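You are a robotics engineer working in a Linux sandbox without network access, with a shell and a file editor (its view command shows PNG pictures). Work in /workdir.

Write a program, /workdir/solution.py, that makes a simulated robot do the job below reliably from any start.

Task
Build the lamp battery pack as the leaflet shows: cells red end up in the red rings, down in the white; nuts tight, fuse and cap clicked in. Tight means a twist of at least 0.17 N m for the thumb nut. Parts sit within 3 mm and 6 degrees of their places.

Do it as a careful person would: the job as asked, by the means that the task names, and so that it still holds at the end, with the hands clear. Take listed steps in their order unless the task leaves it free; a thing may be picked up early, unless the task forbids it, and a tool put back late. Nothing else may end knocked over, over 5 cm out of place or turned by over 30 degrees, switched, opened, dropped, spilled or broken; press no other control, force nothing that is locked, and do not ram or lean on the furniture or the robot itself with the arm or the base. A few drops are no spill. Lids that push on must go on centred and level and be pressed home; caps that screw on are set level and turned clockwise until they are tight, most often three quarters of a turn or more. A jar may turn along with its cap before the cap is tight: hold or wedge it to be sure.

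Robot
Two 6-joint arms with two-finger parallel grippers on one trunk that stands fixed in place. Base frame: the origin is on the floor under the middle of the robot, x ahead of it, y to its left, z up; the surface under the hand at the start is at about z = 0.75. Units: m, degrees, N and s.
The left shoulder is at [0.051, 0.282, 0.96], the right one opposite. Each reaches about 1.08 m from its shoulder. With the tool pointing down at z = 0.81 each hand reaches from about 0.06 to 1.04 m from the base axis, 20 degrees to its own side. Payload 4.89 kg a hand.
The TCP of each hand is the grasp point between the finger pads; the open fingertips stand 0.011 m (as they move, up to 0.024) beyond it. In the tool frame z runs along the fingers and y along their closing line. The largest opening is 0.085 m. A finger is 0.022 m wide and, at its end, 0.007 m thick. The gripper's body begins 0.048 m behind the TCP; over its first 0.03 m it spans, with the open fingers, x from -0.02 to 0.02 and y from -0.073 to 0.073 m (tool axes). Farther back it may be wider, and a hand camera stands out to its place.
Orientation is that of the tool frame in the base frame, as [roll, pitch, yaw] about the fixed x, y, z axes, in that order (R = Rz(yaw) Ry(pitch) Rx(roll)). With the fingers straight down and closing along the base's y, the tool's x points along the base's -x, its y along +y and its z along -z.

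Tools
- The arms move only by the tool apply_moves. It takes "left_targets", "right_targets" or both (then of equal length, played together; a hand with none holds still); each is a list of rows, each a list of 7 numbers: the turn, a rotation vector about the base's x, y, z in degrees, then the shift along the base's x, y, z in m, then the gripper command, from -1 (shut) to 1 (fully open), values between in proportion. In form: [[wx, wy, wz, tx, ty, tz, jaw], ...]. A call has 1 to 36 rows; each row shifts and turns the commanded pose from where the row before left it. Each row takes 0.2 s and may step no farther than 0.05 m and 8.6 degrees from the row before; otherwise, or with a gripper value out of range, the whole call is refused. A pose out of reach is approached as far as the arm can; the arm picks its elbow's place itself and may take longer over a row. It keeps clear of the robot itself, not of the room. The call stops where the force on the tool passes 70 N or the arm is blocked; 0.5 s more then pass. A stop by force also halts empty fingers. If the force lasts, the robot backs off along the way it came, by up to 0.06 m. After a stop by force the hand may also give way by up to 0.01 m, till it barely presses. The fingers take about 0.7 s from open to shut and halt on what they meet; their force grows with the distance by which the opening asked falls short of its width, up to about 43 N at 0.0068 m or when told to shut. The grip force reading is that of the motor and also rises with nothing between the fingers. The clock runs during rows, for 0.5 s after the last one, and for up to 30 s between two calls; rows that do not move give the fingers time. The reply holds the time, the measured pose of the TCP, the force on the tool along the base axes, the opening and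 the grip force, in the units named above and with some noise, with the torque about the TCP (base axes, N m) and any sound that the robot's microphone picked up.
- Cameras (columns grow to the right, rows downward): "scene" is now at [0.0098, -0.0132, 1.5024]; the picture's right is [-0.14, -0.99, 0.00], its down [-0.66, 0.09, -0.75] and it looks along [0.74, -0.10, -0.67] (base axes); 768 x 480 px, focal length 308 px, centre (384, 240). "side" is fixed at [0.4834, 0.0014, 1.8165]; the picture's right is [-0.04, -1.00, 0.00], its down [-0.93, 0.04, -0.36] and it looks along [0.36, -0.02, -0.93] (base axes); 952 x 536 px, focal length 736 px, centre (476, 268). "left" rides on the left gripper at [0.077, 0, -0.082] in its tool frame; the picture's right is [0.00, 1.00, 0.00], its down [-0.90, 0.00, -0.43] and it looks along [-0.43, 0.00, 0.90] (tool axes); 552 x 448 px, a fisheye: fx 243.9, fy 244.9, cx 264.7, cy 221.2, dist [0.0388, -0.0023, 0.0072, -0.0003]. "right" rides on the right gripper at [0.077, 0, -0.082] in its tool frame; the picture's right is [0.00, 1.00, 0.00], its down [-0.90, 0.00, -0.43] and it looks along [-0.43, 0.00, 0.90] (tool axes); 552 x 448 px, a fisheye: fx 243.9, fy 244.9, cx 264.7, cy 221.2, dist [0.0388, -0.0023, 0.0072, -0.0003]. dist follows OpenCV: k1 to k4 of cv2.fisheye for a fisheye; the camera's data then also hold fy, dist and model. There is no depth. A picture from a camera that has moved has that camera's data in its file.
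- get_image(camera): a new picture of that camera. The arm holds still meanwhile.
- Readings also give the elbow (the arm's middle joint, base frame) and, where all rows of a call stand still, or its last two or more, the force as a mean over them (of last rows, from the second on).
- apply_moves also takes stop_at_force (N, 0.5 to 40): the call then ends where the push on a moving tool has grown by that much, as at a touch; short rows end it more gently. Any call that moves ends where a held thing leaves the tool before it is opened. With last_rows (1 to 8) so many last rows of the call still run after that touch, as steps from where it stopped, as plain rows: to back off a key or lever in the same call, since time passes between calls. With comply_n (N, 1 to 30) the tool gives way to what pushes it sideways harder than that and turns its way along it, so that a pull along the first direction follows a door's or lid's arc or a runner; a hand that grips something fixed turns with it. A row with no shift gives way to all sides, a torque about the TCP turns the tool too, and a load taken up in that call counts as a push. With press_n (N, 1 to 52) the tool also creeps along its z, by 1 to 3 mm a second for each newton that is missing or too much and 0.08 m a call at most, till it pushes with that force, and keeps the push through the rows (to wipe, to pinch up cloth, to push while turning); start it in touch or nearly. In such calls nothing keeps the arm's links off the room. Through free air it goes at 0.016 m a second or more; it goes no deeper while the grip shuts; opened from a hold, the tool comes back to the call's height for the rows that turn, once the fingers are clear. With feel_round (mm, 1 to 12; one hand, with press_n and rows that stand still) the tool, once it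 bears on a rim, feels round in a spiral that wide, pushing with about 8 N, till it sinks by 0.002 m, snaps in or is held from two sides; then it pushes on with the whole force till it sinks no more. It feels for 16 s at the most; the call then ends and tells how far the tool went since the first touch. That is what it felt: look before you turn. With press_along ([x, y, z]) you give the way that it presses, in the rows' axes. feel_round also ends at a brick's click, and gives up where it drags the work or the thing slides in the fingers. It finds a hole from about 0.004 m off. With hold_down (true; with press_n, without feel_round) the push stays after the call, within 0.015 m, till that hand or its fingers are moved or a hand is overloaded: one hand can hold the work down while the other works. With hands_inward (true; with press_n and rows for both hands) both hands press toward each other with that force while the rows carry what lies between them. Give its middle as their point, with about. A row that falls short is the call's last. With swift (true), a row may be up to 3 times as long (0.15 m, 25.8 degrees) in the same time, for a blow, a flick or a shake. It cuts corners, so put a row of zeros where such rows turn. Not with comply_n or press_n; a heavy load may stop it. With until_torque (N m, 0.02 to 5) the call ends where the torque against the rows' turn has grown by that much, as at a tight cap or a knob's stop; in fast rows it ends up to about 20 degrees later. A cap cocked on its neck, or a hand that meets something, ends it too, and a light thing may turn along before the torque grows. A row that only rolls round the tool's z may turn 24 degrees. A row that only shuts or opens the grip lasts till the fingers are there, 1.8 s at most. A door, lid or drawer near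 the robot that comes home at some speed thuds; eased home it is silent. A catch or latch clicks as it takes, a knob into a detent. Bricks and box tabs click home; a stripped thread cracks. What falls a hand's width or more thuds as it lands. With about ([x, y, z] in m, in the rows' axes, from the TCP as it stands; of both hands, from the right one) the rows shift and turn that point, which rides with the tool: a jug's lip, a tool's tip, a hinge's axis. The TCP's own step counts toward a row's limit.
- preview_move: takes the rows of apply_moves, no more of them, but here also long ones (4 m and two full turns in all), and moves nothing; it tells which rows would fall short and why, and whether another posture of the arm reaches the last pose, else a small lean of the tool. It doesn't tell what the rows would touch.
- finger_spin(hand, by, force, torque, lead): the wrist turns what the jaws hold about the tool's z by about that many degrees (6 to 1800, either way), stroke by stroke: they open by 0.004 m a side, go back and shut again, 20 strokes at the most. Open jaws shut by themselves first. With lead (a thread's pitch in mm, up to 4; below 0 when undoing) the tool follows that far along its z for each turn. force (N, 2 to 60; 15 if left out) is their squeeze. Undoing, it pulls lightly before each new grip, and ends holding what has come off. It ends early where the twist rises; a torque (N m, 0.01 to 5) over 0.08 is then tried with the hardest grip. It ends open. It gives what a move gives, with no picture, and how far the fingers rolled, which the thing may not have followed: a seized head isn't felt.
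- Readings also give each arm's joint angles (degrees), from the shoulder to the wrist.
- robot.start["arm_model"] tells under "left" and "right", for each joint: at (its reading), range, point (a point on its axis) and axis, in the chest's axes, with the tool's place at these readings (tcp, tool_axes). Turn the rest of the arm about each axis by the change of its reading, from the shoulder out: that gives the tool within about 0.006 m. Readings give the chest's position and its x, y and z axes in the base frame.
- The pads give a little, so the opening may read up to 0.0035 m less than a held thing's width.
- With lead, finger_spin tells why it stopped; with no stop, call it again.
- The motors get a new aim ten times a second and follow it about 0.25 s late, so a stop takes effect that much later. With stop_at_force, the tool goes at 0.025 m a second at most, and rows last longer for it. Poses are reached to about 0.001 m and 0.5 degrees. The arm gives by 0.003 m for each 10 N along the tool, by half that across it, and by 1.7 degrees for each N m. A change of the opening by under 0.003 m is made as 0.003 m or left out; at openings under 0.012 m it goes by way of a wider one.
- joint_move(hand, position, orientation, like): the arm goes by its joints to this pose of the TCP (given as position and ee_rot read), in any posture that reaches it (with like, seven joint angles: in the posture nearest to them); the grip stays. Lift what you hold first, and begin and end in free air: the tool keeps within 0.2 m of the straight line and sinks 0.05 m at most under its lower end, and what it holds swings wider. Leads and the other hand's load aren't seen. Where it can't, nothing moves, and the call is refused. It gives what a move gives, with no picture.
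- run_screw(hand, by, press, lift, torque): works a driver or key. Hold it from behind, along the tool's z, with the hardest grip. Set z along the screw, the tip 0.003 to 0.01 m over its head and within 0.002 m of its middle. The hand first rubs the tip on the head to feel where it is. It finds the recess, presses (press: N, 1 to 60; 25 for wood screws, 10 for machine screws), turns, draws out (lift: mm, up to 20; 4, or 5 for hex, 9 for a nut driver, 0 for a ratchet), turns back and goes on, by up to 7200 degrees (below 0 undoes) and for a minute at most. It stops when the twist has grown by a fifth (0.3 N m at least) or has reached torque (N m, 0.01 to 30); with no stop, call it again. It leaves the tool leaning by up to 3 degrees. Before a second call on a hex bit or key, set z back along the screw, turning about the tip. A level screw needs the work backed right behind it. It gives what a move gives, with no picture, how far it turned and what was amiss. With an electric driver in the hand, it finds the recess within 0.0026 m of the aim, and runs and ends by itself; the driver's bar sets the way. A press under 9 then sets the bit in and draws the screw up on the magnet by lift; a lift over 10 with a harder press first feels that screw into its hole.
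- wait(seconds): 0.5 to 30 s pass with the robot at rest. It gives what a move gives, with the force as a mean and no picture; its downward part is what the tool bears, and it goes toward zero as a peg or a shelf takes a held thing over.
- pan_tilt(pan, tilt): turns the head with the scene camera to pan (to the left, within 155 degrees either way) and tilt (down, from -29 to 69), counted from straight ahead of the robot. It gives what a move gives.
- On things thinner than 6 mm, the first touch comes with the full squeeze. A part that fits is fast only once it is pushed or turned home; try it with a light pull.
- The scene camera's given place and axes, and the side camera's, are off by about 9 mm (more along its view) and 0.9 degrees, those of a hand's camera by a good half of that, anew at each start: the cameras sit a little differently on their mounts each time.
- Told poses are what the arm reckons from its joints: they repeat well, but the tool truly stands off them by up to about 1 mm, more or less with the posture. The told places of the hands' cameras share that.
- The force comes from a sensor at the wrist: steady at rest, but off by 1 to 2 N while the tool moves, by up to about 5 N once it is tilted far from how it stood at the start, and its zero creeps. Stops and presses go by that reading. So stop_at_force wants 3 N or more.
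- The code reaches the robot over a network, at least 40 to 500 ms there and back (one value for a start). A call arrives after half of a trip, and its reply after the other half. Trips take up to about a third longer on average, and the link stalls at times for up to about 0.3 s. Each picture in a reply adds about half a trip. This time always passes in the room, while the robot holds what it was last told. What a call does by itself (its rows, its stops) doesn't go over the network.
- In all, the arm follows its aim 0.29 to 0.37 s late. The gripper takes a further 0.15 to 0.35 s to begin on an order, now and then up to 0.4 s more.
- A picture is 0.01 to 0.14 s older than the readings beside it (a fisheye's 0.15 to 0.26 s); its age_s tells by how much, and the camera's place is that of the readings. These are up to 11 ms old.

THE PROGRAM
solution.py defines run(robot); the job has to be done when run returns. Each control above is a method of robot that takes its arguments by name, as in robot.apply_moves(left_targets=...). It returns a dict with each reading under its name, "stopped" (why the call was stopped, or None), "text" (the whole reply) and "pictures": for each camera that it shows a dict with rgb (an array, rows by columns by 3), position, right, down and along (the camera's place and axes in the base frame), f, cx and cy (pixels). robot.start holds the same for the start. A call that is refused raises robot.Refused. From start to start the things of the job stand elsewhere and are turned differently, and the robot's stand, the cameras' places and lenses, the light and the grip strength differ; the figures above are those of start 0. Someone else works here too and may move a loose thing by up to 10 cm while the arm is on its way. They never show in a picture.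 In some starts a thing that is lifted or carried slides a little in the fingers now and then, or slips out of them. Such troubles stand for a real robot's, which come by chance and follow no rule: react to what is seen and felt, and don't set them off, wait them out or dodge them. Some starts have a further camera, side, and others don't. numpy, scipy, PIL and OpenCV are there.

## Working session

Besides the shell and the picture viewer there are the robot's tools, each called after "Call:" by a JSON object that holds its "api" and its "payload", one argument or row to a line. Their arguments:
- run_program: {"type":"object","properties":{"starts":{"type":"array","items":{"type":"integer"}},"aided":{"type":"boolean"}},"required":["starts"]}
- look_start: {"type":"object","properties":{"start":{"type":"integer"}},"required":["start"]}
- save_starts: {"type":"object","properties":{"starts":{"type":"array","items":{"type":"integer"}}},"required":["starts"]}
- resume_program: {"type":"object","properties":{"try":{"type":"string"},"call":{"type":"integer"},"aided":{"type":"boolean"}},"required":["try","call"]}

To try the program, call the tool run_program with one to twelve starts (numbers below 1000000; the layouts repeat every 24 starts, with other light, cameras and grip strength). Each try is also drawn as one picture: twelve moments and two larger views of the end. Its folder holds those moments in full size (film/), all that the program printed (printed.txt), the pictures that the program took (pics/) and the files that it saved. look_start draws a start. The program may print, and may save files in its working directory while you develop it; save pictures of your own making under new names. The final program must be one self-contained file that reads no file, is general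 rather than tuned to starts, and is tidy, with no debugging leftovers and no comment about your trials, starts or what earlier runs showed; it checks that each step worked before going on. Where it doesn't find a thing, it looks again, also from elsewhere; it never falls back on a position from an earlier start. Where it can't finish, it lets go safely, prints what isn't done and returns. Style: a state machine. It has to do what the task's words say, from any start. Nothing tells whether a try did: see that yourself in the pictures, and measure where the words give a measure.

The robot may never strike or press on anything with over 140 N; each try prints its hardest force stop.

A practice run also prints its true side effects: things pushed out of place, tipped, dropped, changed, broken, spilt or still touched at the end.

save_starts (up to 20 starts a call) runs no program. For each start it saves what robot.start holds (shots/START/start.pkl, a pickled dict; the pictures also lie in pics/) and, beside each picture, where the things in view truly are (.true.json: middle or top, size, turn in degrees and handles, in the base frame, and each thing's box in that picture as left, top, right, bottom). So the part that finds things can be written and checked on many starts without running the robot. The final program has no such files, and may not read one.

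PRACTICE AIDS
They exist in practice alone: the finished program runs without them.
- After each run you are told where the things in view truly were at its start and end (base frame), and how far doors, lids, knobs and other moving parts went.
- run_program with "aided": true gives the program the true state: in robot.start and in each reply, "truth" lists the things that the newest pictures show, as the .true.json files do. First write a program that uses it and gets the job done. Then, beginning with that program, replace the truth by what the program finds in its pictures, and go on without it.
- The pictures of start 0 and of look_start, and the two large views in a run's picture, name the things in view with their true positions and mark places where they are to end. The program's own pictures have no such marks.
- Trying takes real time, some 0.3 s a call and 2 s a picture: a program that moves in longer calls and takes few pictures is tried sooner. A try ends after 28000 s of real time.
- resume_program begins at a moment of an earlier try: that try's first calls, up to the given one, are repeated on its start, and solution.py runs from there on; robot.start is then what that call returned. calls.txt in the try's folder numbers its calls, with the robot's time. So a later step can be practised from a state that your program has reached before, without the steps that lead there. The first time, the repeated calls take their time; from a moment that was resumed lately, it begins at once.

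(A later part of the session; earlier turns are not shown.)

```bash
cd /workdir && wc -l src/*.py dev/tail.py && cat build.sh && cat src/10_geometry.py src/20_kit.py
```

```text
  201 src/10_geometry.py
  150 src/20_kit.py
   93 src/30_arm.py
  125 src/40_camera.py
  175 src/45_vision.py
  164 src/47_find.py
  220 src/50_hand.py
  182 src/60_plan.py
  457 src/70_job.py
   81 dev/tail.py
 1848 total
#!/bin/bash
cd /workdir; cat src/*.py > dev/lib.py; cat src/*.py "$@" > solution.py; python3 -m py_compile solution.py && wc -l solution.py
"""Builds the lamp battery pack with two arms and their hand cameras.

The hand cameras are calibrated on the holder's rings and every loose part is found
in their pictures. A state machine then takes the parts in the leaflet's order: it
plans a transfer (straight to the seat, or by way of a resting place where the part
is stood up or passed to the other hand), picks, checks the grip, places and verifies.
Lengths are in metres, angles in degrees, forces in newtons.
"""
import functools
import itertools
import math
from dataclasses import dataclass

import cv2
import numpy as np
from scipy import ndimage
from scipy.optimize import least_squares
from scipy.spatial.transform import Rotation

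# --------------------------------------------------------------------------- geometry

MM = 0.001
EX, EY, EZ = np.eye(3)


def cross(a, b):
    return np.array([a[1] * b[2] - a[2] * b[1], a[2] * b[0] - a[0] * b[2], a[0] * b[1] - a[1] * b[0]])


def unit(v):
    v = np.asarray(v, float)
    return v / (np.linalg.norm(v, axis=-1, keepdims=True) + 1e-12)


def turn(axis, degrees):
    return cv2.Rodrigues(np.asarray(axis, float) * math.radians(degrees))[0]


def pose(position=(0, 0, 0), rotation=None):
    T = np.identity(4)
    T[:3, 3] = position
    if rotation is not None:
        T[:3, :3] = rotation
    return T


def inverse(T):
    return pose(-T[:3, :3].T @ T[:3, 3], T[:3, :3].T)


def transform(T, points):
    return np.asarray(points, float) @ T[:3, :3].T + T[:3, 3]


def shifted(T, offset):
    return pose(T[:3, 3] + offset, T[:3, :3])


def angle_between(a, b):
    return math.degrees(math.acos(np.clip(unit(a) @ unit(b), -1, 1)))


def heading(v):
    return math.degrees(math.atan2(v[1], v[0]))


def level(degrees):
    """The level unit vector with this heading."""
    return turn(EZ, degrees) @ EX


def swing(a, b):
    """The shortest rotation that takes the unit vector a to the unit vector b; they must not be opposite."""
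    skew = np.outer(b, a) - np.outer(a, b)
    return np.identity(3) + skew + skew @ skew / (1 + a @ b)


def rotation_vector(R):
    return np.degrees(Rotation.from_matrix(R).as_rotvec())


def mismatch(A, B):
    """The distance and the angle between two poses."""
    return np.linalg.norm(A[:3, 3] - B[:3, 3]), np.linalg.norm(rotation_vector(A[:3, :3] @ B[:3, :3].T))


@dataclass
class Solid:
    """A box or an upright cylinder in its own frame T, in one colour."""
    T: np.ndarray
    half: np.ndarray
    round: bool = False
    paint: str = ""

    def bounds(self):
        reach = np.abs(self.T[:3, :3]) @ self.half
        return np.array([self.T[:3, 3] - reach, self.T[:3, 3] + reach])

    def moved(self, T):
        return Solid(T @ self.T, self.half, self.round, self.paint)

    def turned(self, axis, degrees):
        return self.moved(pose(rotation=turn(axis, degrees)))

    def grown(self, by):
        return Solid(self.T, np.maximum(self.half + by, 1e-6), self.round, self.paint)

    def distance(self, points):
        """Signed distance of points from the surface."""
        x, y, z = np.abs(self.T[:3, :3].T @ (points - self.T[:3, 3]).T)
        gaps = [np.hypot(x, y) - self.half[0]] if self.round else [x - self.half[0], y - self.half[1]]
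        gaps = np.array(gaps + [z - self.half[2]])
        return np.sqrt((np.maximum(gaps, 0) ** 2).sum(0)) + np.minimum(gaps.max(0), 0)

    def hit(self, origin, rays):
        """How far unit rays from one origin go before they enter; infinite for a miss."""
        o = (origin - self.T[:3, 3]) @ self.T[:3, :3]
        d = self.T[:3, :3].T @ rays.T + 1e-12
        middle, spread = -o[:, None] / d, self.half[:, None] / np.abs(d)
        if self.round:
            square = d[0] ** 2 + d[1] ** 2
            middle[:2] = -(o[:2] @ d[:2]) / square
            spread[:2] = np.sqrt(np.maximum(middle[0] ** 2 - (o[:2] @ o[:2] - self.half[0] ** 2) / square, 0))
        near, far = (middle - spread).max(0), (middle + spread).min(0)
        return np.where((near < far) & (near > 0), near, np.inf)

    def skin(self, spacing):
        """Points spread over the surface."""
        ticks = [np.linspace(-h, h, int(math.ceil(2 * h / spacing)) + 1) for h in self.half]
        if self.round:
            count = max(8, int(2 * math.pi * self.half[0] / spacing))
            rim = [level(a) * self.half[0] for a in np.arange(count) * 360 / count]
            points = np.array([p + z * EZ for z in ticks[2] for p in rim])
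        else:
            points = np.array(list(itertools.product(*ticks)))
            points = points[(np.abs(points) >= self.half - 1e-9).any(1)]
        return transform(self.T, points)

    def outline(self, eye, spacing):
        """Points on the edges, and on a cylinder's limbs as seen from the eye, with their directions."""
        ticks = [np.arange(-n, n + 1) * h / (n + 0.7) for h, n in zip(self.half, (self.half // spacing).astype(int))]
        ends = (self.half[2], -self.half[2]) if self.half[2] > 0.1 * MM else (self.half[2],)
        lines = []
        if self.round:
            angles = np.linspace(0, 2 * math.pi, max(12, int(2 * math.pi * self.half[0] / spacing)), endpoint=False)
            out = np.stack([np.cos(angles), np.sin(angles), 0 * angles], 1)
            lines += [(out * self.half[0] + z * EZ, np.cross(EZ, out)) for z in ends]
            seen_from = transform(inverse(self.T), eye)
            aside = math.degrees(math.acos(min(1, self.half[0] / (math.hypot(*seen_from[:2]) + 1e-9))))
            corners = [level(heading(seen_from) + a) * self.half[0] for a in (aside, -aside)]
        else:
            corners = [self.half * (a, b, 0) for a in (1, -1) for b in (1, -1)]
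            for z, sign, (k, along) in itertools.product(ends, (1, -1), ((0, EX), (1, EY))):
                lines.append((np.outer(ticks[k], along) + sign * self.half * (EX + EY - along) + z * EZ, along))
        if len(ends) == 2:
            lines += [(np.outer(ticks[2], EZ) + corner, EZ) for corner in corners]
        points = np.concatenate([p for p, _ in lines])
        tangents = np.concatenate([np.broadcast_to(t, p.shape) for p, t in lines])
        return transform(self.T, points), tangents @ self.T[:3, :3].T


def box(x, y, z, paint=""):
    """A box from its three spans in millimetres; a single number is a centred size."""
    spans = np.array([(-s / 2, s / 2) if np.isscalar(s) else sorted(s) for s in (x, y, z)]) * MM
    return Solid(pose(spans.mean(1)), (spans[:, 1] - spans[:, 0]) / 2, False, paint)


def rod(diameter, z, paint="", at=(0, 0)):
    """An upright cylinder, in millimetres."""
    solid = box(diameter, diameter, z, paint).moved(pose((at[0] * MM, at[1] * MM, 0)))
    solid.round = True
    return solid


def clearance(points, solids, least=0.05):
    """The least distance from any of the points to any of the solids, up to a limit."""
    bounds = np.array([solid.bounds for solid in solids])
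    gaps = np.maximum(bounds[:, 0] - points.max(0), points.min(0) - bounds[:, 1]).max(1)
    for k in np.argsort(gaps):
        if gaps[k] >= max(least, 0):
            break
        least = min(least, solids[k].distance(points).min())
    return least


def cast(solids, origin, rays):
    """For each unit ray the distance to the first solid it meets, and that solid's index (-1 for none)."""
    shape, rays = rays.shape[:-1], rays.reshape(-1, 3)
    depth, index = np.full(len(rays), np.inf), np.full(len(rays), -1)
    ways = np.array([solid.T[:3, 3] for solid in solids]) - origin
    passing = (ways ** 2).sum(1) - np.array([solid.half @ solid.half for solid in solids])
    close = ways @ rays.T > np.where(passing > 0, np.sqrt(np.abs(passing)), -np.inf)[:, None]
    for k in np.flatnonzero(close.any(1)):
        near = np.flatnonzero(close[k])
        hit = solids[k].hit(origin, rays[near])
        first = hit < depth[near]
        depth[near[first]], index[near[first]] = hit[first], k
    return depth.reshape(shape), index.reshape(shape)


# --------------------------------------------------------------------------- the kit
# The jig's frame lies in the middle of the holder's top face: x across the holder,
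# y along it towards the circuit board's slot, z up. Shapes are given in millimetres.

TABLE_HEIGHT = 0.75
TABLE_LEVEL, BOARD_LEVEL = -38 * MM, -26 * MM
RINGS = [(x, y, "red" if y in (36, -12) else "white") for x in (21, -21) for y in (36, 12, -12, -36)]
STUDS = (60, -60)

FIXTURES = [
    box((-430, 400), 1220, (-80, -38)),                         # table
    box(330, 820, (-38, -26)),                                  # board
    box((440, 600), 3000, (-700, 1500)),                        # wall
    box(104, 116, (-26, -18)), box(52, 212, (-26, -18)),        # holder's rails
    box((-2, 92), (168, 352), (-26, -8)),                       # cell tray
    box((-121, -59), (192, 208), (-26, -10)),                   # circuit board's stand
    box((-104.5, -75.5), (281.5, 298.5), (-26, -12)),           # fuse's stand
    box((-103.5, -76.5), (346.5, 373.5), (-26, -10)),           # cap's stand
    box((-115, -65), (-280, -160), (-26, -16)),                 # contact plate's stand
    *(rod(5, (-26, -16), at=(x, -325)) for x in (-70, -120))]   # nut pegs

UPRIGHT, INVERTED, LYING, SIDEWAYS = np.eye(3), turn(EX, 180), turn(EX, 90), turn(EY, 90)
HALF_TURNS, ALL_TURNS = ([turn(EZ, yaw) for yaw in range(0, 360, step)] for step in (180, 15))


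@dataclass(eq=False)
class Kind:
    """A sort of part. It is known by its first solid; z is up as it is fitted."""
    name: str
    solids: list
    count: int = 1
    symmetry: list = ()     # the rotations that leave it as it is
    handles: list = ()      # the solids by which it is pinched, across their own y
    rests: tuple = ()       # the attitudes in which it may be put down
    topples: bool = True

    def __post_init__(self):
        self.main = self.solids[0]
        self.handles = self.handles or [self.main]
        self.radius = max(np.linalg.norm(np.abs(s.T[:3, 3]) + s.half) for s in self.solids)
        self.spacing = np.clip(self.radius / 15, 1.5 * MM, 4 * MM)
        self.skin = np.concatenate([s.skin(max(6 * MM, self.radius / 10)) for s in self.solids])


HOLDER = Kind("holder", [
    box(76.4, 184, (-14, 0)), box(82, 190, (-26, -14)),
    *(rod(24.2, (0, 0.02), paint, (x, y)) for x, y, paint in RINGS),
    *(rod(19.2, (0, 0.04), "black", (x, y)) for x, y, _ in RINGS),
    box(49, (78.8, 81.2), (0, 0.04), "black"), box(15, (-81.6, -78.4), (0, 0.04), "black"),
    *(rod(6, (0, 79), at=(0, y)) for y in STUDS)])
LEAFLET = Kind("leaflet", [
    box((0, 0.2), 420, (5, 302), "white").turned(EY, 30),
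    box((0.2, 20), 420, (5, 302)).turned(EY, 30)])
CELL = Kind("cell", [
    rod(18, (-32, 20.2), "teal"), rod(18, (20.2, 31.2), "red"),
    rod(7.4, (31.2, 32.5), "steel"), rod(14.6, (-32.5, -32), "steel")],
    count=8, symmetry=ALL_TURNS, handles=[rod(18, (-32, 31))], rests=(UPRIGHT, INVERTED, LYING))
CIRCUIT = Kind("circuit board", [box(48, 1.6, 56, "green")], symmetry=HALF_TURNS)
FUSE = Kind("fuse", [
    box(19, 6, 15, "gold"), *(box(x, 2.4, (-15.5, -7.5), "steel") for x in ((2, 7), (-7, -2)))],
    symmetry=HALF_TURNS, rests=(LYING,),
    handles=[box(6, 19, 15).turned(EZ, 90), box(14, (-15.5, 7.5), 2.4).turned(EX, 90)])
PLATE = Kind("contact plate", [
    box(14, 28, (0, 12), "knob"), box(66, 138, (-3, 0), "white"), *(rod(7.4, (0, 0.02), "black", (0, y)) for y in STUDS)],
    symmetry=HALF_TURNS, rests=(UPRIGHT,), topples=False, handles=[box(28, 14, (0, 12)).turned(EZ, 90)])
COVER = Kind("cover", [
    box(82, 190, 80, "orange"), rod(25, (40, 56), "black"), *(rod(7, (40, 40.02), "black", (0, y)) for y in STUDS)],
    symmetry=HALF_TURNS, rests=(UPRIGHT,), topples=False, handles=[rod(25, (40, 56)).turned(EZ, yaw) for yaw in range(0, 180, 15)])
NUT = Kind("thumb nut", [rod(23.5, 12.4, "gold"), rod(20, 13, "gold"), rod(7.6, 13.04, "black")],
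           count=2, symmetry=ALL_TURNS + [R @ INVERTED for R in ALL_TURNS], rests=(UPRIGHT,))
CAP = Kind("socket cap", [rod(22, (-3.6, 2.8), "red"), rod(19, 8, "red"), rod(11, (-14, -4), "red")],
           symmetry=ALL_TURNS, rests=(INVERTED, turn(EX, 60)))
KINDS = (COVER, PLATE, CELL, CIRCUIT, CAP, FUSE, NUT)
SNAPPING = (FUSE, CAP)
TALLEST = 82 * MM   # the level that no loose part and no stud rises above


@dataclass(eq=False)
class Part:
    kind: Kind
    T: np.ndarray

    @property
    def position(self):
        return self.T[:3, 3]

    @property
    def axis(self):
        return self.T[:3, 2]

    def solids(self):
        return [s.moved(self.T) for s in self.kind.solids]

    def skin(self):
        return transform(self.T, self.kind.skin)

    def equivalents(self):
        """All the poses that put the part where it is."""
        T = self.T
        if self.kind.main.round:
            across = unit(cross(EZ, self.axis) if abs(self.axis[2]) < 0.99 else cross(self.axis, EX))
            T = pose(self.position, np.stack([cross(across, self.axis), across, self.axis], 1))
        return [T @ pose(rotation=R) for R in self.kind.symmetry]

    def nearest(self, T):
        """Of all the poses that put the part where it is, the one that is turned least from T."""
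        return max(self.equivalents(), key=lambda S: np.trace(S[:3, :3].T @ T[:3, :3]))

    def levelled(self):
        """The nearest pose in which the part stands or lies flat."""
        R = self.T[:3, :3]
        ups = [EZ, -EZ] + ([unit(R[2] * (1, 1, 0))] if self.kind.main.round else [EX, -EX, EY, -EY])
        return pose(self.position, swing(R @ max(ups, key=lambda up: R[2] @ up), EZ) @ R)

    @property
    def lean(self):
        return mismatch(self.T, self.levelled())[1]


class Seat:
    """A part's place on the holder or on the cover, given in millimetres."""

    def __init__(self, kind, place, lead, rim, rise, engaged=3, short=0, base=HOLDER, attitude=UPRIGHT):
        self.kind, self.base, self.home = kind, base, pose(np.array(place) * MM, attitude)
        self.lead = lead * MM       # how far above home the part meets its hole
        self.rim = rim * MM         # the level of the surface round that hole
        self.rise = rise * MM       # how far above home the part is clear of its neighbours
        self.engaged = engaged * MM     # how near home it has to come to count as being in
        self.short = short * MM     # how far above home it is let go, to sink or be screwed down
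        self.part = None
        self.fast = kind not in (*SNAPPING, NUT)

    @property
    def done(self):
        return self.part is not None and self.fast


def leaflet_steps():
    """The seats, step by step as the leaflet has them."""
    cells = [[Seat(CELL, (x, y, 12.5), 20, 0, 70, attitude=attitude) for x, y, paint in RINGS if paint == colour]
             for colour, attitude in (("red", UPRIGHT), ("white", INVERTED))]
    return [*cells,
            [Seat(CIRCUIT, (0, 80, 8), 20, 0, 38, engaged=8, short=4)],
            [Seat(FUSE, (0, -80, 7.5), 8, 0, 25, engaged=5)],
            [Seat(PLATE, (0, 0, 48), 34, 45, 50)],
            [Seat(COVER, (0, 0, 26), 16, 0, 105)],
            [Seat(NUT, (0, y, 72.5), 13, 66, 42, engaged=9, short=6) for y in STUDS],
            [Seat(CAP, (0, 0, 60), 10, 82, 32, engaged=6, base=COVER)]]
```

```bash
cd /workdir && cat src/30_arm.py src/40_camera.py src/45_vision.py
```

```text
# --------------------------------------------------------------------------- the arms

SIDES = {"left": 1, "right": -1}
SHOULDER = np.array([0.06, 0.42, 0.0])   # left arm's base in the chest's frame
UPPER_ARM, FOREARM, WRIST_ASIDE, WRIST_AHEAD, TOOL_LENGTH = 0.425, 0.392, 0.134, 0.1, 0.242
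JOINT_LOW = np.array([-165, -90, 12, -60, 25, -171])
JOINT_HIGH = np.array([165, 108, 158, 265, 155, 171])
FULL_OPENING = 0.085
PAD_HALF_WIDTH = 0.011
FINGERS_DOWN = np.diag([-1.0, 1.0, -1.0])


def tool_rotation(yaw, tilt=0.0):
    """Fingers down, tilted about their closing line towards the heading yaw."""
    return turn(EZ, yaw) @ turn(EY, -tilt) @ FINGERS_DOWN


def fingertip_reach(opening):
    """How far the fingertips stand beyond the TCP."""
    return math.sqrt(0.0575 ** 2 - (opening / 2 - 0.0057) ** 2) - 0.0333


@functools.lru_cache(None)
def gripper_solids(opening_mm):
    """The fingers, and the body behind them, in the tool's frame."""
    half, tip = opening_mm / 2, fingertip_reach(opening_mm * MM) / MM
    fingers, body = [], [box(40, 76, (-110, -48)), box((-55, -20), 34, (-125, -78)), rod(82, (-200, -108))]
    for s in (1, -1):
        fingers += [box(22, (s * half, s * (half + 7)), (tip - 38, tip)),
                    box(15, (s * (half + 7), s * (half + 13)), (tip - 42, tip - 7))]
        body.append(box(28, (s * half, s * (half + 35)), (tip - 58, tip - 41)))
        for width, a, b in ((28, (half + 27, tip - 53), (57, -80)), (39, (half + 7, tip - 58), (13, -88))):
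            start, end = np.array([0, s * a[0], a[1]]), np.array([0, s * b[0], b[1]])
            link = box(width, 17, (0, np.linalg.norm(end - start)))
            body.append(link.moved(pose(start * MM, swing(EZ, unit(end - start)))))
    return fingers, body


@functools.lru_cache(None)
def gripper_points(opening_mm):
    fingers, body = gripper_solids(opening_mm)
    camera = box((40, 102), 36, (-135, -76))
    return (np.concatenate([s.skin(5.5 * MM) for s in fingers]),
            np.concatenate([s.skin(14 * MM) for s in body + [camera]]))


class Kinematics:
    """Closed-form kinematics of one arm, elbow up; the right arm mirrors the left."""

    def __init__(self, side, chest):
        self.mirror = np.array([1.0, SIDES[side], 1.0])
        self.base = np.asarray(chest) * self.mirror + SHOULDER

    def joints(self, T):
        """Joint angles for a tool pose; None where the links don't reach."""
        x, z = T[:3, 0] * self.mirror, T[:3, 2] * self.mirror
        wrist = T[:3, 3] * self.mirror - TOOL_LENGTH * z - self.base
        bearing = math.atan2(wrist[1], wrist[0]) + math.asin(min(1, WRIST_ASIDE / math.hypot(*wrist[:2])))
        ahead = np.array([math.cos(bearing), math.sin(bearing), 0])
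        aside = np.array([-ahead[1], ahead[0], 0])
        axis = unit(cross(z, aside))
        end = wrist - WRIST_AHEAD * axis
        r, h = end @ ahead, end[2]
        bend = (r * r + h * h - UPPER_ARM ** 2 - FOREARM ** 2) / (2 * UPPER_ARM * FOREARM)
        if abs(bend) > 1:
            return None
        q3 = math.acos(bend)
        q2 = math.atan2(r, h) - math.atan2(FOREARM * math.sin(q3), UPPER_ARM + FOREARM * bend)
        q4 = q2 + q3 - math.atan2(-axis[2], axis @ ahead)
        return np.degrees([-bearing, q2, q3, q4, math.acos(-z @ aside),
                           math.atan2(cross(axis, x) @ z, -axis @ x)])

    def solve(self, T):
        """Joint angles well within their ranges, or None."""
        q = self.joints(T)
        return q if q is not None and (q > JOINT_LOW).all() and (q < JOINT_HIGH).all() else None

    def forward(self, q):
        """The tool's pose, and points along the middle of the forearm and the wrist."""
        ahead, aside = level(-q[0]), level(90 - q[0])
        elbow = self.base + UPPER_ARM * (turn(aside, q[1]) @ EZ)
        end = elbow + FOREARM * (turn(aside, q[1] + q[2]) @ EZ)
        axis = turn(aside, q[1] + q[2] - q[3]) @ ahead
        knuckle = end - WRIST_ASIDE * aside
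        wrist = knuckle + WRIST_AHEAD * axis
        z = turn(axis, q[4]) @ -aside
        x = turn(-z, q[5]) @ -axis
        spine = np.array([(elbow + end) / 2, end, end + 0.03 * aside, (end + knuckle) / 2, knuckle,
                          knuckle - 0.02 * axis, (knuckle + wrist) / 2, wrist, wrist - 0.02 * z]) * self.mirror
        x, z, tcp = x * self.mirror, z * self.mirror, (wrist + TOOL_LENGTH * z) * self.mirror
        return pose(tcp, np.stack([x, cross(z, x), z], 1)), spine


# --------------------------------------------------------------------------- pictures


class Lens:
    """A hand camera's fisheye."""

    def __init__(self, picture):
        self.focal = float(picture["f"]), float(picture["fy"])
        self.centre = float(picture["cx"]), float(picture["cy"])
        self.size = np.array(picture["rgb"].shape[1::-1])
        self.dist = [float(k) for k in picture["dist"]]
        self.angles = np.linspace(0, 1.5, 300)
        self.radii = self.radius(self.angles)

    def radius(self, angle):
        (k1, k2, k3, k4), square = self.dist, angle * angle
        return angle * (1 + square * (k1 + square * (k2 + square * (k3 + square * k4))))

    def project(self, v):
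        x, y, z = v[..., 0], v[..., 1], v[..., 2]
        off = np.sqrt(x * x + y * y) + 1e-12
        scale = self.radius(np.minimum(np.arctan2(off, z), 1.5)) / off
        return np.stack([x * scale * self.focal[0] + self.centre[0], y * scale * self.focal[1] + self.centre[1]], -1)

    def rays(self, pixels):
        flat = (pixels - self.centre) / self.focal
        radius = np.hypot(flat[..., :1], flat[..., 1:]) + 1e-12
        angle = np.interp(radius, self.radii, self.angles)
        return np.concatenate([flat / radius * np.sin(angle), np.cos(angle)], -1)


def sample(image, pixels):
    """The image's values at these pixels, interpolated."""
    flat = pixels.reshape(-1, 2).astype(np.float32)
    grid = np.resize(flat, (len(flat) // 1000 + 1, 1000, 2))
    values = cv2.remap(image, grid, None, cv2.INTER_LINEAR)
    return values.reshape(-1, *image.shape[2:])[:len(flat)].reshape(*pixels.shape[:-1], *image.shape[2:])


def ramp(value, zero, one):
    return np.clip((value - zero) / (one - zero), 0, 1)


def filled_in(image, width):
    """The image with its dark gaps up to this width filled."""
    return cv2.morphologyEx(image, cv2.MORPH_CLOSE, np.ones((width, width), np.uint8))


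HUES = {"red": (-25, 12), "orange": (13, 32), "gold": (30, 68), "green": (72, 145), "teal": (157, 190)}
HOLDER_GREY = np.array([0.96, 1.0, 1.035])


class View:
    """A picture from a hand camera, and the hand's state when it was taken."""

    def __init__(self, hand, picture):
        self.hand, self.lens, self.rgb = hand, Lens(picture), picture["rgb"]
        axes = np.stack([picture[name] for name in ("right", "down", "along")], 1)
        self.told = pose(picture["position"], Rotation.from_matrix(axes).as_matrix())
        self.tool, self.opening = hand.told, hand.opening
        self.settle()

    def settle(self):
        """Takes over the hand's present calibration."""
        self.T = inverse(self.hand.jig) @ self.told @ self.hand.mount
        self.eye, self.back, self.tints = self.T[:3, 3], inverse(self.T), {}

    @property
    def light(self):
        """The picture in linear light, in which blur doesn't shift an edge."""
        return cv2.LUT(self.rgb, np.linspace(0, 1, 256, dtype=np.float32) ** 2.2)

    def project(self, points):
        back = self.back.astype(points.dtype)
        return self.lens.project(points @ back[:3, :3].T + back[:3, 3])

    def rays(self, pixels):
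        return self.lens.rays(pixels) @ self.T[:3, :3].T

    def frames(self, pixels, border=4):
        """Which pixels lie in the picture's lit circle."""
        x, y, lens = pixels[..., 0], pixels[..., 1], self.lens
        return (np.minimum(x, y) > border) & (x < lens.size[0] - 1 - border) & (y < lens.size[1] - 1 - border) \
            & ((x - lens.centre[0]) ** 2 + (y - lens.centre[1]) ** 2 < (1.06 * lens.focal[0] - border) ** 2)

    def gripper(self, grown):
        fingers, body = gripper_solids(round(self.opening / MM))
        tool = inverse(self.hand.jig) @ self.tool
        return [s.moved(tool).grown(grown) for s in fingers] + [s.moved(tool).grown(3 * grown) for s in body]

    def sees(self, points, solids=()):
        """Which points are in the picture, hidden neither by the gripper nor by these solids."""
        depth, _ = cast([*solids, *self.gripper(2 * MM)], self.eye, unit(points - self.eye))
        return self.frames(self.project(points)) & (depth > np.linalg.norm(points - self.eye, axis=-1) - MM)

    def tint(self, paint):
        """How well each pixel suits a paint, from 0 to 255."""
        if paint not in self.tints:
            colour = cv2.GaussianBlur((self.rgb / self.hand.grey).astype(np.float32), (0, 0), 0.6)
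            hue, saturation, value = cv2.split(cv2.cvtColor(colour, cv2.COLOR_RGB2HSV))
            brightest = min(1.9, 250 / self.hand.grey[1])
            if paint in HUES:
                hue = (hue + 60) % 360 - 60
                hue *= 1 - 0.28 * (hue < 70) * ramp(np.float32(self.rgb[..., 0]), 240, 254)   # clipping yellows a red
                low, high = HUES[paint]
                hued = ramp(hue, low - 3, low + 3) * ramp(hue, high + 3, high - 3)
                tint = hued * ramp(saturation, 0.33, 0.53) * ramp(saturation * value, 0.06, 0.14)
                if paint == "gold":   # a lamp's glare whitens all of a face but its rim
                    rim = hued * ramp(colour[..., 1] - colour[..., 2], 0.17 * brightest, 0.3 * brightest)
                    tint = np.maximum(tint, filled_in(rim, 55) * ramp(colour[..., 1], 0.72 * brightest, 0.85 * brightest))
            elif paint == "black":
                tint = ramp(value, 0.8, 0.35) * ramp(saturation * value, 0.2, 0.1)
            elif paint == "knob":
                tint = ramp(value, 1.1, 0.6) * ramp(filled_in(self.tint("white"), 55) / 255, 0.1, 0.4)
            elif paint == "white":
                tint = ramp(value * (1 - saturation), 0.55 * brightest, brightest)
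            else:
                tint = ramp(saturation, 0.2, 0.08) * ramp(value, 0.4, 0.7)
            self.tints[paint] = np.uint8(255 * tint)
        return self.tints[paint]

    def suits(self, paint, pixels):
        return sample(self.tint(paint), pixels) / 255


# --------------------------------------------------------------------------- measuring parts


class Trace:
    """Points on a part's outline, and where one picture shows that outline."""

    def __init__(self, part, view, others, reach):
        self.view = view
        eye = transform(inverse(part.T), view.eye)
        points, tangents = map(np.concatenate, zip(*(s.outline(eye, part.kind.spacing) for s in part.kind.solids)))
        pixels = view.project(transform(part.T, points))
        normals = unit(view.project(transform(part.T, points + 1e-4 * tangents)) - pixels)[:, ::-1] * (1, -1)

        # An outline point counts where it is in plain sight and has different paints on its two sides.
        own = part.solids()
        solids = own + list(others) + view.gripper(1.2 * MM)
        depth, index = cast(solids, view.eye, view.rays(pixels + normals * np.array([-0.5, 0, 0.5])[:, None, None]))
        distance = np.linalg.norm(points - eye, axis=1)
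        paints = np.array([s.paint for s in solids] + [""])[index]
        mine = (index >= 0) & (index < len(own))
        keep = view.frames(pixels, reach + 4) & (depth[1] > distance - 0.5 * MM) & (paints[0] != paints[2]) \
            & (mine[0] | mine[2]) & (mine | (depth > distance - 1.5 * MM)).all(0)
        points, pixels, normals, paints, mine = points[keep], pixels[keep], normals[keep], paints[:, keep], mine[:, keep]

        # The change of paint along the normal gives the edge roughly; the change of colour there gives it finely.
        steps = np.arange(-reach - 1, reach + 1.01, 0.5)
        line = pixels[:, None] + normals[:, None] * steps[:, None]
        lead = np.zeros(line.shape[:2])
        for paint in set(paints.ravel()) - {""}:
            lead += ((paints[0] == paint) * 1.0 - (paints[2] == paint))[:, None] * view.suits(paint, line)
        fall = lead[:, :-4] - lead[:, 4:]
        best = np.argmax(fall * np.exp(-0.5 * (steps[2:-2] / (1.5 * reach)) ** 2), 1)
        offset, steps = steps[2:-2][best], np.arange(-2.5, 2.51, 0.5)
        greyless = 0.8 * np.isin(paints, list(HUES)).any(0)[:, None]
        picture = view.light
        for _ in range(2):
            light = sample(picture, pixels[:, None] + normals[:, None] * (offset[:, None] + steps)[..., None])
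            contrast = light[:, -3:].mean(1) - light[:, :3].mean(1)
            lighter = contrast.mean(1)
            contrast -= greyless * lighter[:, None]
            change = np.einsum("nsc,nc->ns", light[:, 2:] - light[:, :-2], unit(contrast)).clip(0) ** 2 + 1e-12
            offset = offset + change @ steps[1:-1] / change.sum(1)
        found = (fall[np.arange(len(best)), best] > 0.18) & (np.abs(offset) < reach + 1)

        self.expected = len(points)
        self.points, self.normals = points[found], normals[found]
        self.seen = (pixels + normals * offset[:, None])[found]
        self.darkward = -(lighter / (light.mean((1, 2)) + 0.01)).clip(-1, 1)[found]

    def misses(self, T, bloom=0.0):
        """How many pixels the outline of a part at pose T lies off the one seen."""
        return ((self.view.project(transform(T, self.points)) - self.seen) * self.normals).sum(1) + bloom * self.darkward


def adjust(place, doubt, part, views, others, reaches):
    """Lays a part's outline on the pictures by changing the numbers that place() takes, each within its doubt.

    Returns the share of the outline that is then met.
    """
    x = np.zeros(len(doubt) + 1)
    for reach in reaches:
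        traces = [Trace(part, view, others, reach) for view in views]
        slack = 0.4 + 0.15 * reach

        def residuals(x):
            place(x[:-1] * doubt)
            scaled = [(t.misses(part.T, x[-1]) / slack, 0.3 + len(t.points) / 100) for t in traces]
            return np.concatenate([np.sign(r) * np.sqrt(np.log1p(r * r) / share) for r, share in scaled] + [x])

        x = least_squares(residuals, x, diff_step=1e-3, max_nfev=8, method="trf").x
        place(x[:-1] * doubt)
    met = sum((np.abs(t.misses(part.T, x[-1])) < 1).sum() for t in traces)
    return met / max(10, sum(t.expected for t in traces))


def nudged(T, change, axes=UPRIGHT):
    """A pose shifted (first three numbers) and turned (last three) about its own origin."""
    return pose(T[:3, 3] + axes @ change[:3], turn(axes @ change[3:], 1) @ T[:3, :3])


def fit(part, views, others, shift, lean, reaches=(5, 3, 2), axes=UPRIGHT):
    """Refines a part's pose, which is in doubt by shift (mm) and lean (degrees) along and about the axes."""
    start = part.T

    def place(change):
        part.T = nudged(start, change, axes)
        if part.kind.main.round:
            part.T = pose(part.position, swing(start[:3, 2], part.axis) @ start[:3, :3])

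    return adjust(place, np.r_[np.ones(3) * shift * MM, np.ones(3) * lean], part, views, others, reaches)


def support(part, view, others):
    """How many points of a part's outline one picture bears out."""
    return (np.abs(Trace(part, view, others, 2).misses(part.T)) < 0.8).sum()


def track(part, view, others, usual, upset, axes=UPRIGHT):
    """A part's pose in one picture: within its usual doubt, unless one within the wider doubt suits clearly better."""
    near, far = Part(part.kind, part.T), Part(part.kind, part.T)
    fit(near, [view], others, *usual, (3, 2), axes)
    if upset:
        for reaches in ((12, 7), (4, 2)):
            fit(far, [view], others, *upset, reaches, axes)
        if support(far, view, others) > 1.3 * support(near, view, others) + 6:
            return far.T
    return near.T


# --------------------------------------------------------------------------- the holder and the cameras

RING_CENTRES = np.array([(x, y, 0) for x, y, _ in RINGS]) * MM
RING_MATCH = 0.36


def spot_rings(view, span, yaws):
    """The best match of the holder's rings near the jig's origin: its score and the rings' middles."""
    xs, ys = (np.arange(-s, s, MM) for s in span)
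    plane = np.stack(np.meshgrid(xs, ys, [0.0], indexing="ij"), -1)[:, :, 0]
    picture = sample(view.rgb, view.project(plane)).astype(np.float32)
    maps = {"red": np.maximum(picture[..., 0] - picture[..., 1], 0), "white": picture.min(2)}
    patch = np.stack(np.meshgrid(np.arange(-42, 43), np.arange(-58, 59), indexing="ij"), -1) * MM
    best = (-2, None)
    for yaw, scale in itertools.product(yaws, (0.94, 0.97, 1, 1.03, 1.06)):
        centres = RING_CENTRES @ turn(EZ, yaw).T * scale
        score = 0
        for paint, image in maps.items():
            rings = centres[[p == paint for _, _, p in RINGS], :2]
            radius = np.linalg.norm(patch[:, :, None] - rings, axis=-1).min(-1) / scale
            score += cv2.matchTemplate(image, np.float32(ramp(np.abs(radius - 10.8 * MM), 2 * MM, MM)), cv2.TM_CCOEFF_NORMED) / 2
        i, j = np.unravel_index(score.argmax(), score.shape)
        if score[i, j] > best[0]:
            best = (score[i, j], centres + plane[i + 42, j + 58])
    return best


def find_holder(view):
    """Sets the hand's jig frame roughly, from one picture."""
    score, centres = spot_rings(view, (0.25, 0.4), range(-20, 21, 5))
    if score > RING_MATCH:
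        yaw = heading(centres[:4].mean(0) - centres[4:].mean(0))
        view.hand.jig = view.hand.jig @ pose(centres.mean(0), turn(EZ, yaw))
        view.settle()
    return score > RING_MATCH


def calibrate(hand, views):
    """Finds the camera's mount, the jig's frame and the holder's grey from pictures of the empty holder."""
    def setter():
        mount, jig = hand.mount, hand.jig

        def place(change):
            hand.mount = mount @ nudged(pose(), change[:6])
            hand.jig = jig @ nudged(pose(), np.r_[change[6:9], 0, 0, change[9]])
            for view in views:
                view.settle()
        return place

    matches = [(view, *spot_rings(view, (0.08, 0.09), (-4, 0, 4))) for view in views]
    pixels = [(view, view.project(centres)) for view, score, centres in matches if score > RING_MATCH]
    if len(pixels) < 4:
        return False
    doubt, place = np.array([0.01] * 3 + [1] * 3 + [0.02, 0.02, 0.05 * MM, 5]), setter()

    def residuals(x):
        place(x * doubt)
        return np.concatenate([(view.project(RING_CENTRES) - seen).ravel() for view, seen in pixels] + [x])

    x = least_squares(residuals, np.zeros(10), loss="soft_l1").x
    bare = np.array(list(itertools.product((-30, -15, 15, 30), (-70, -55, 55, 70), (0,)))) * MM
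    hand.grey = np.median(np.concatenate([sample(v.rgb, v.project(bare))[v.sees(bare)] for v in views]), 0) / HOLDER_GREY
    place(x * doubt)
    return adjust(setter(), doubt, Part(HOLDER, pose()), views, FIXTURES, (3, 2, 1.5)) > 0.6
```

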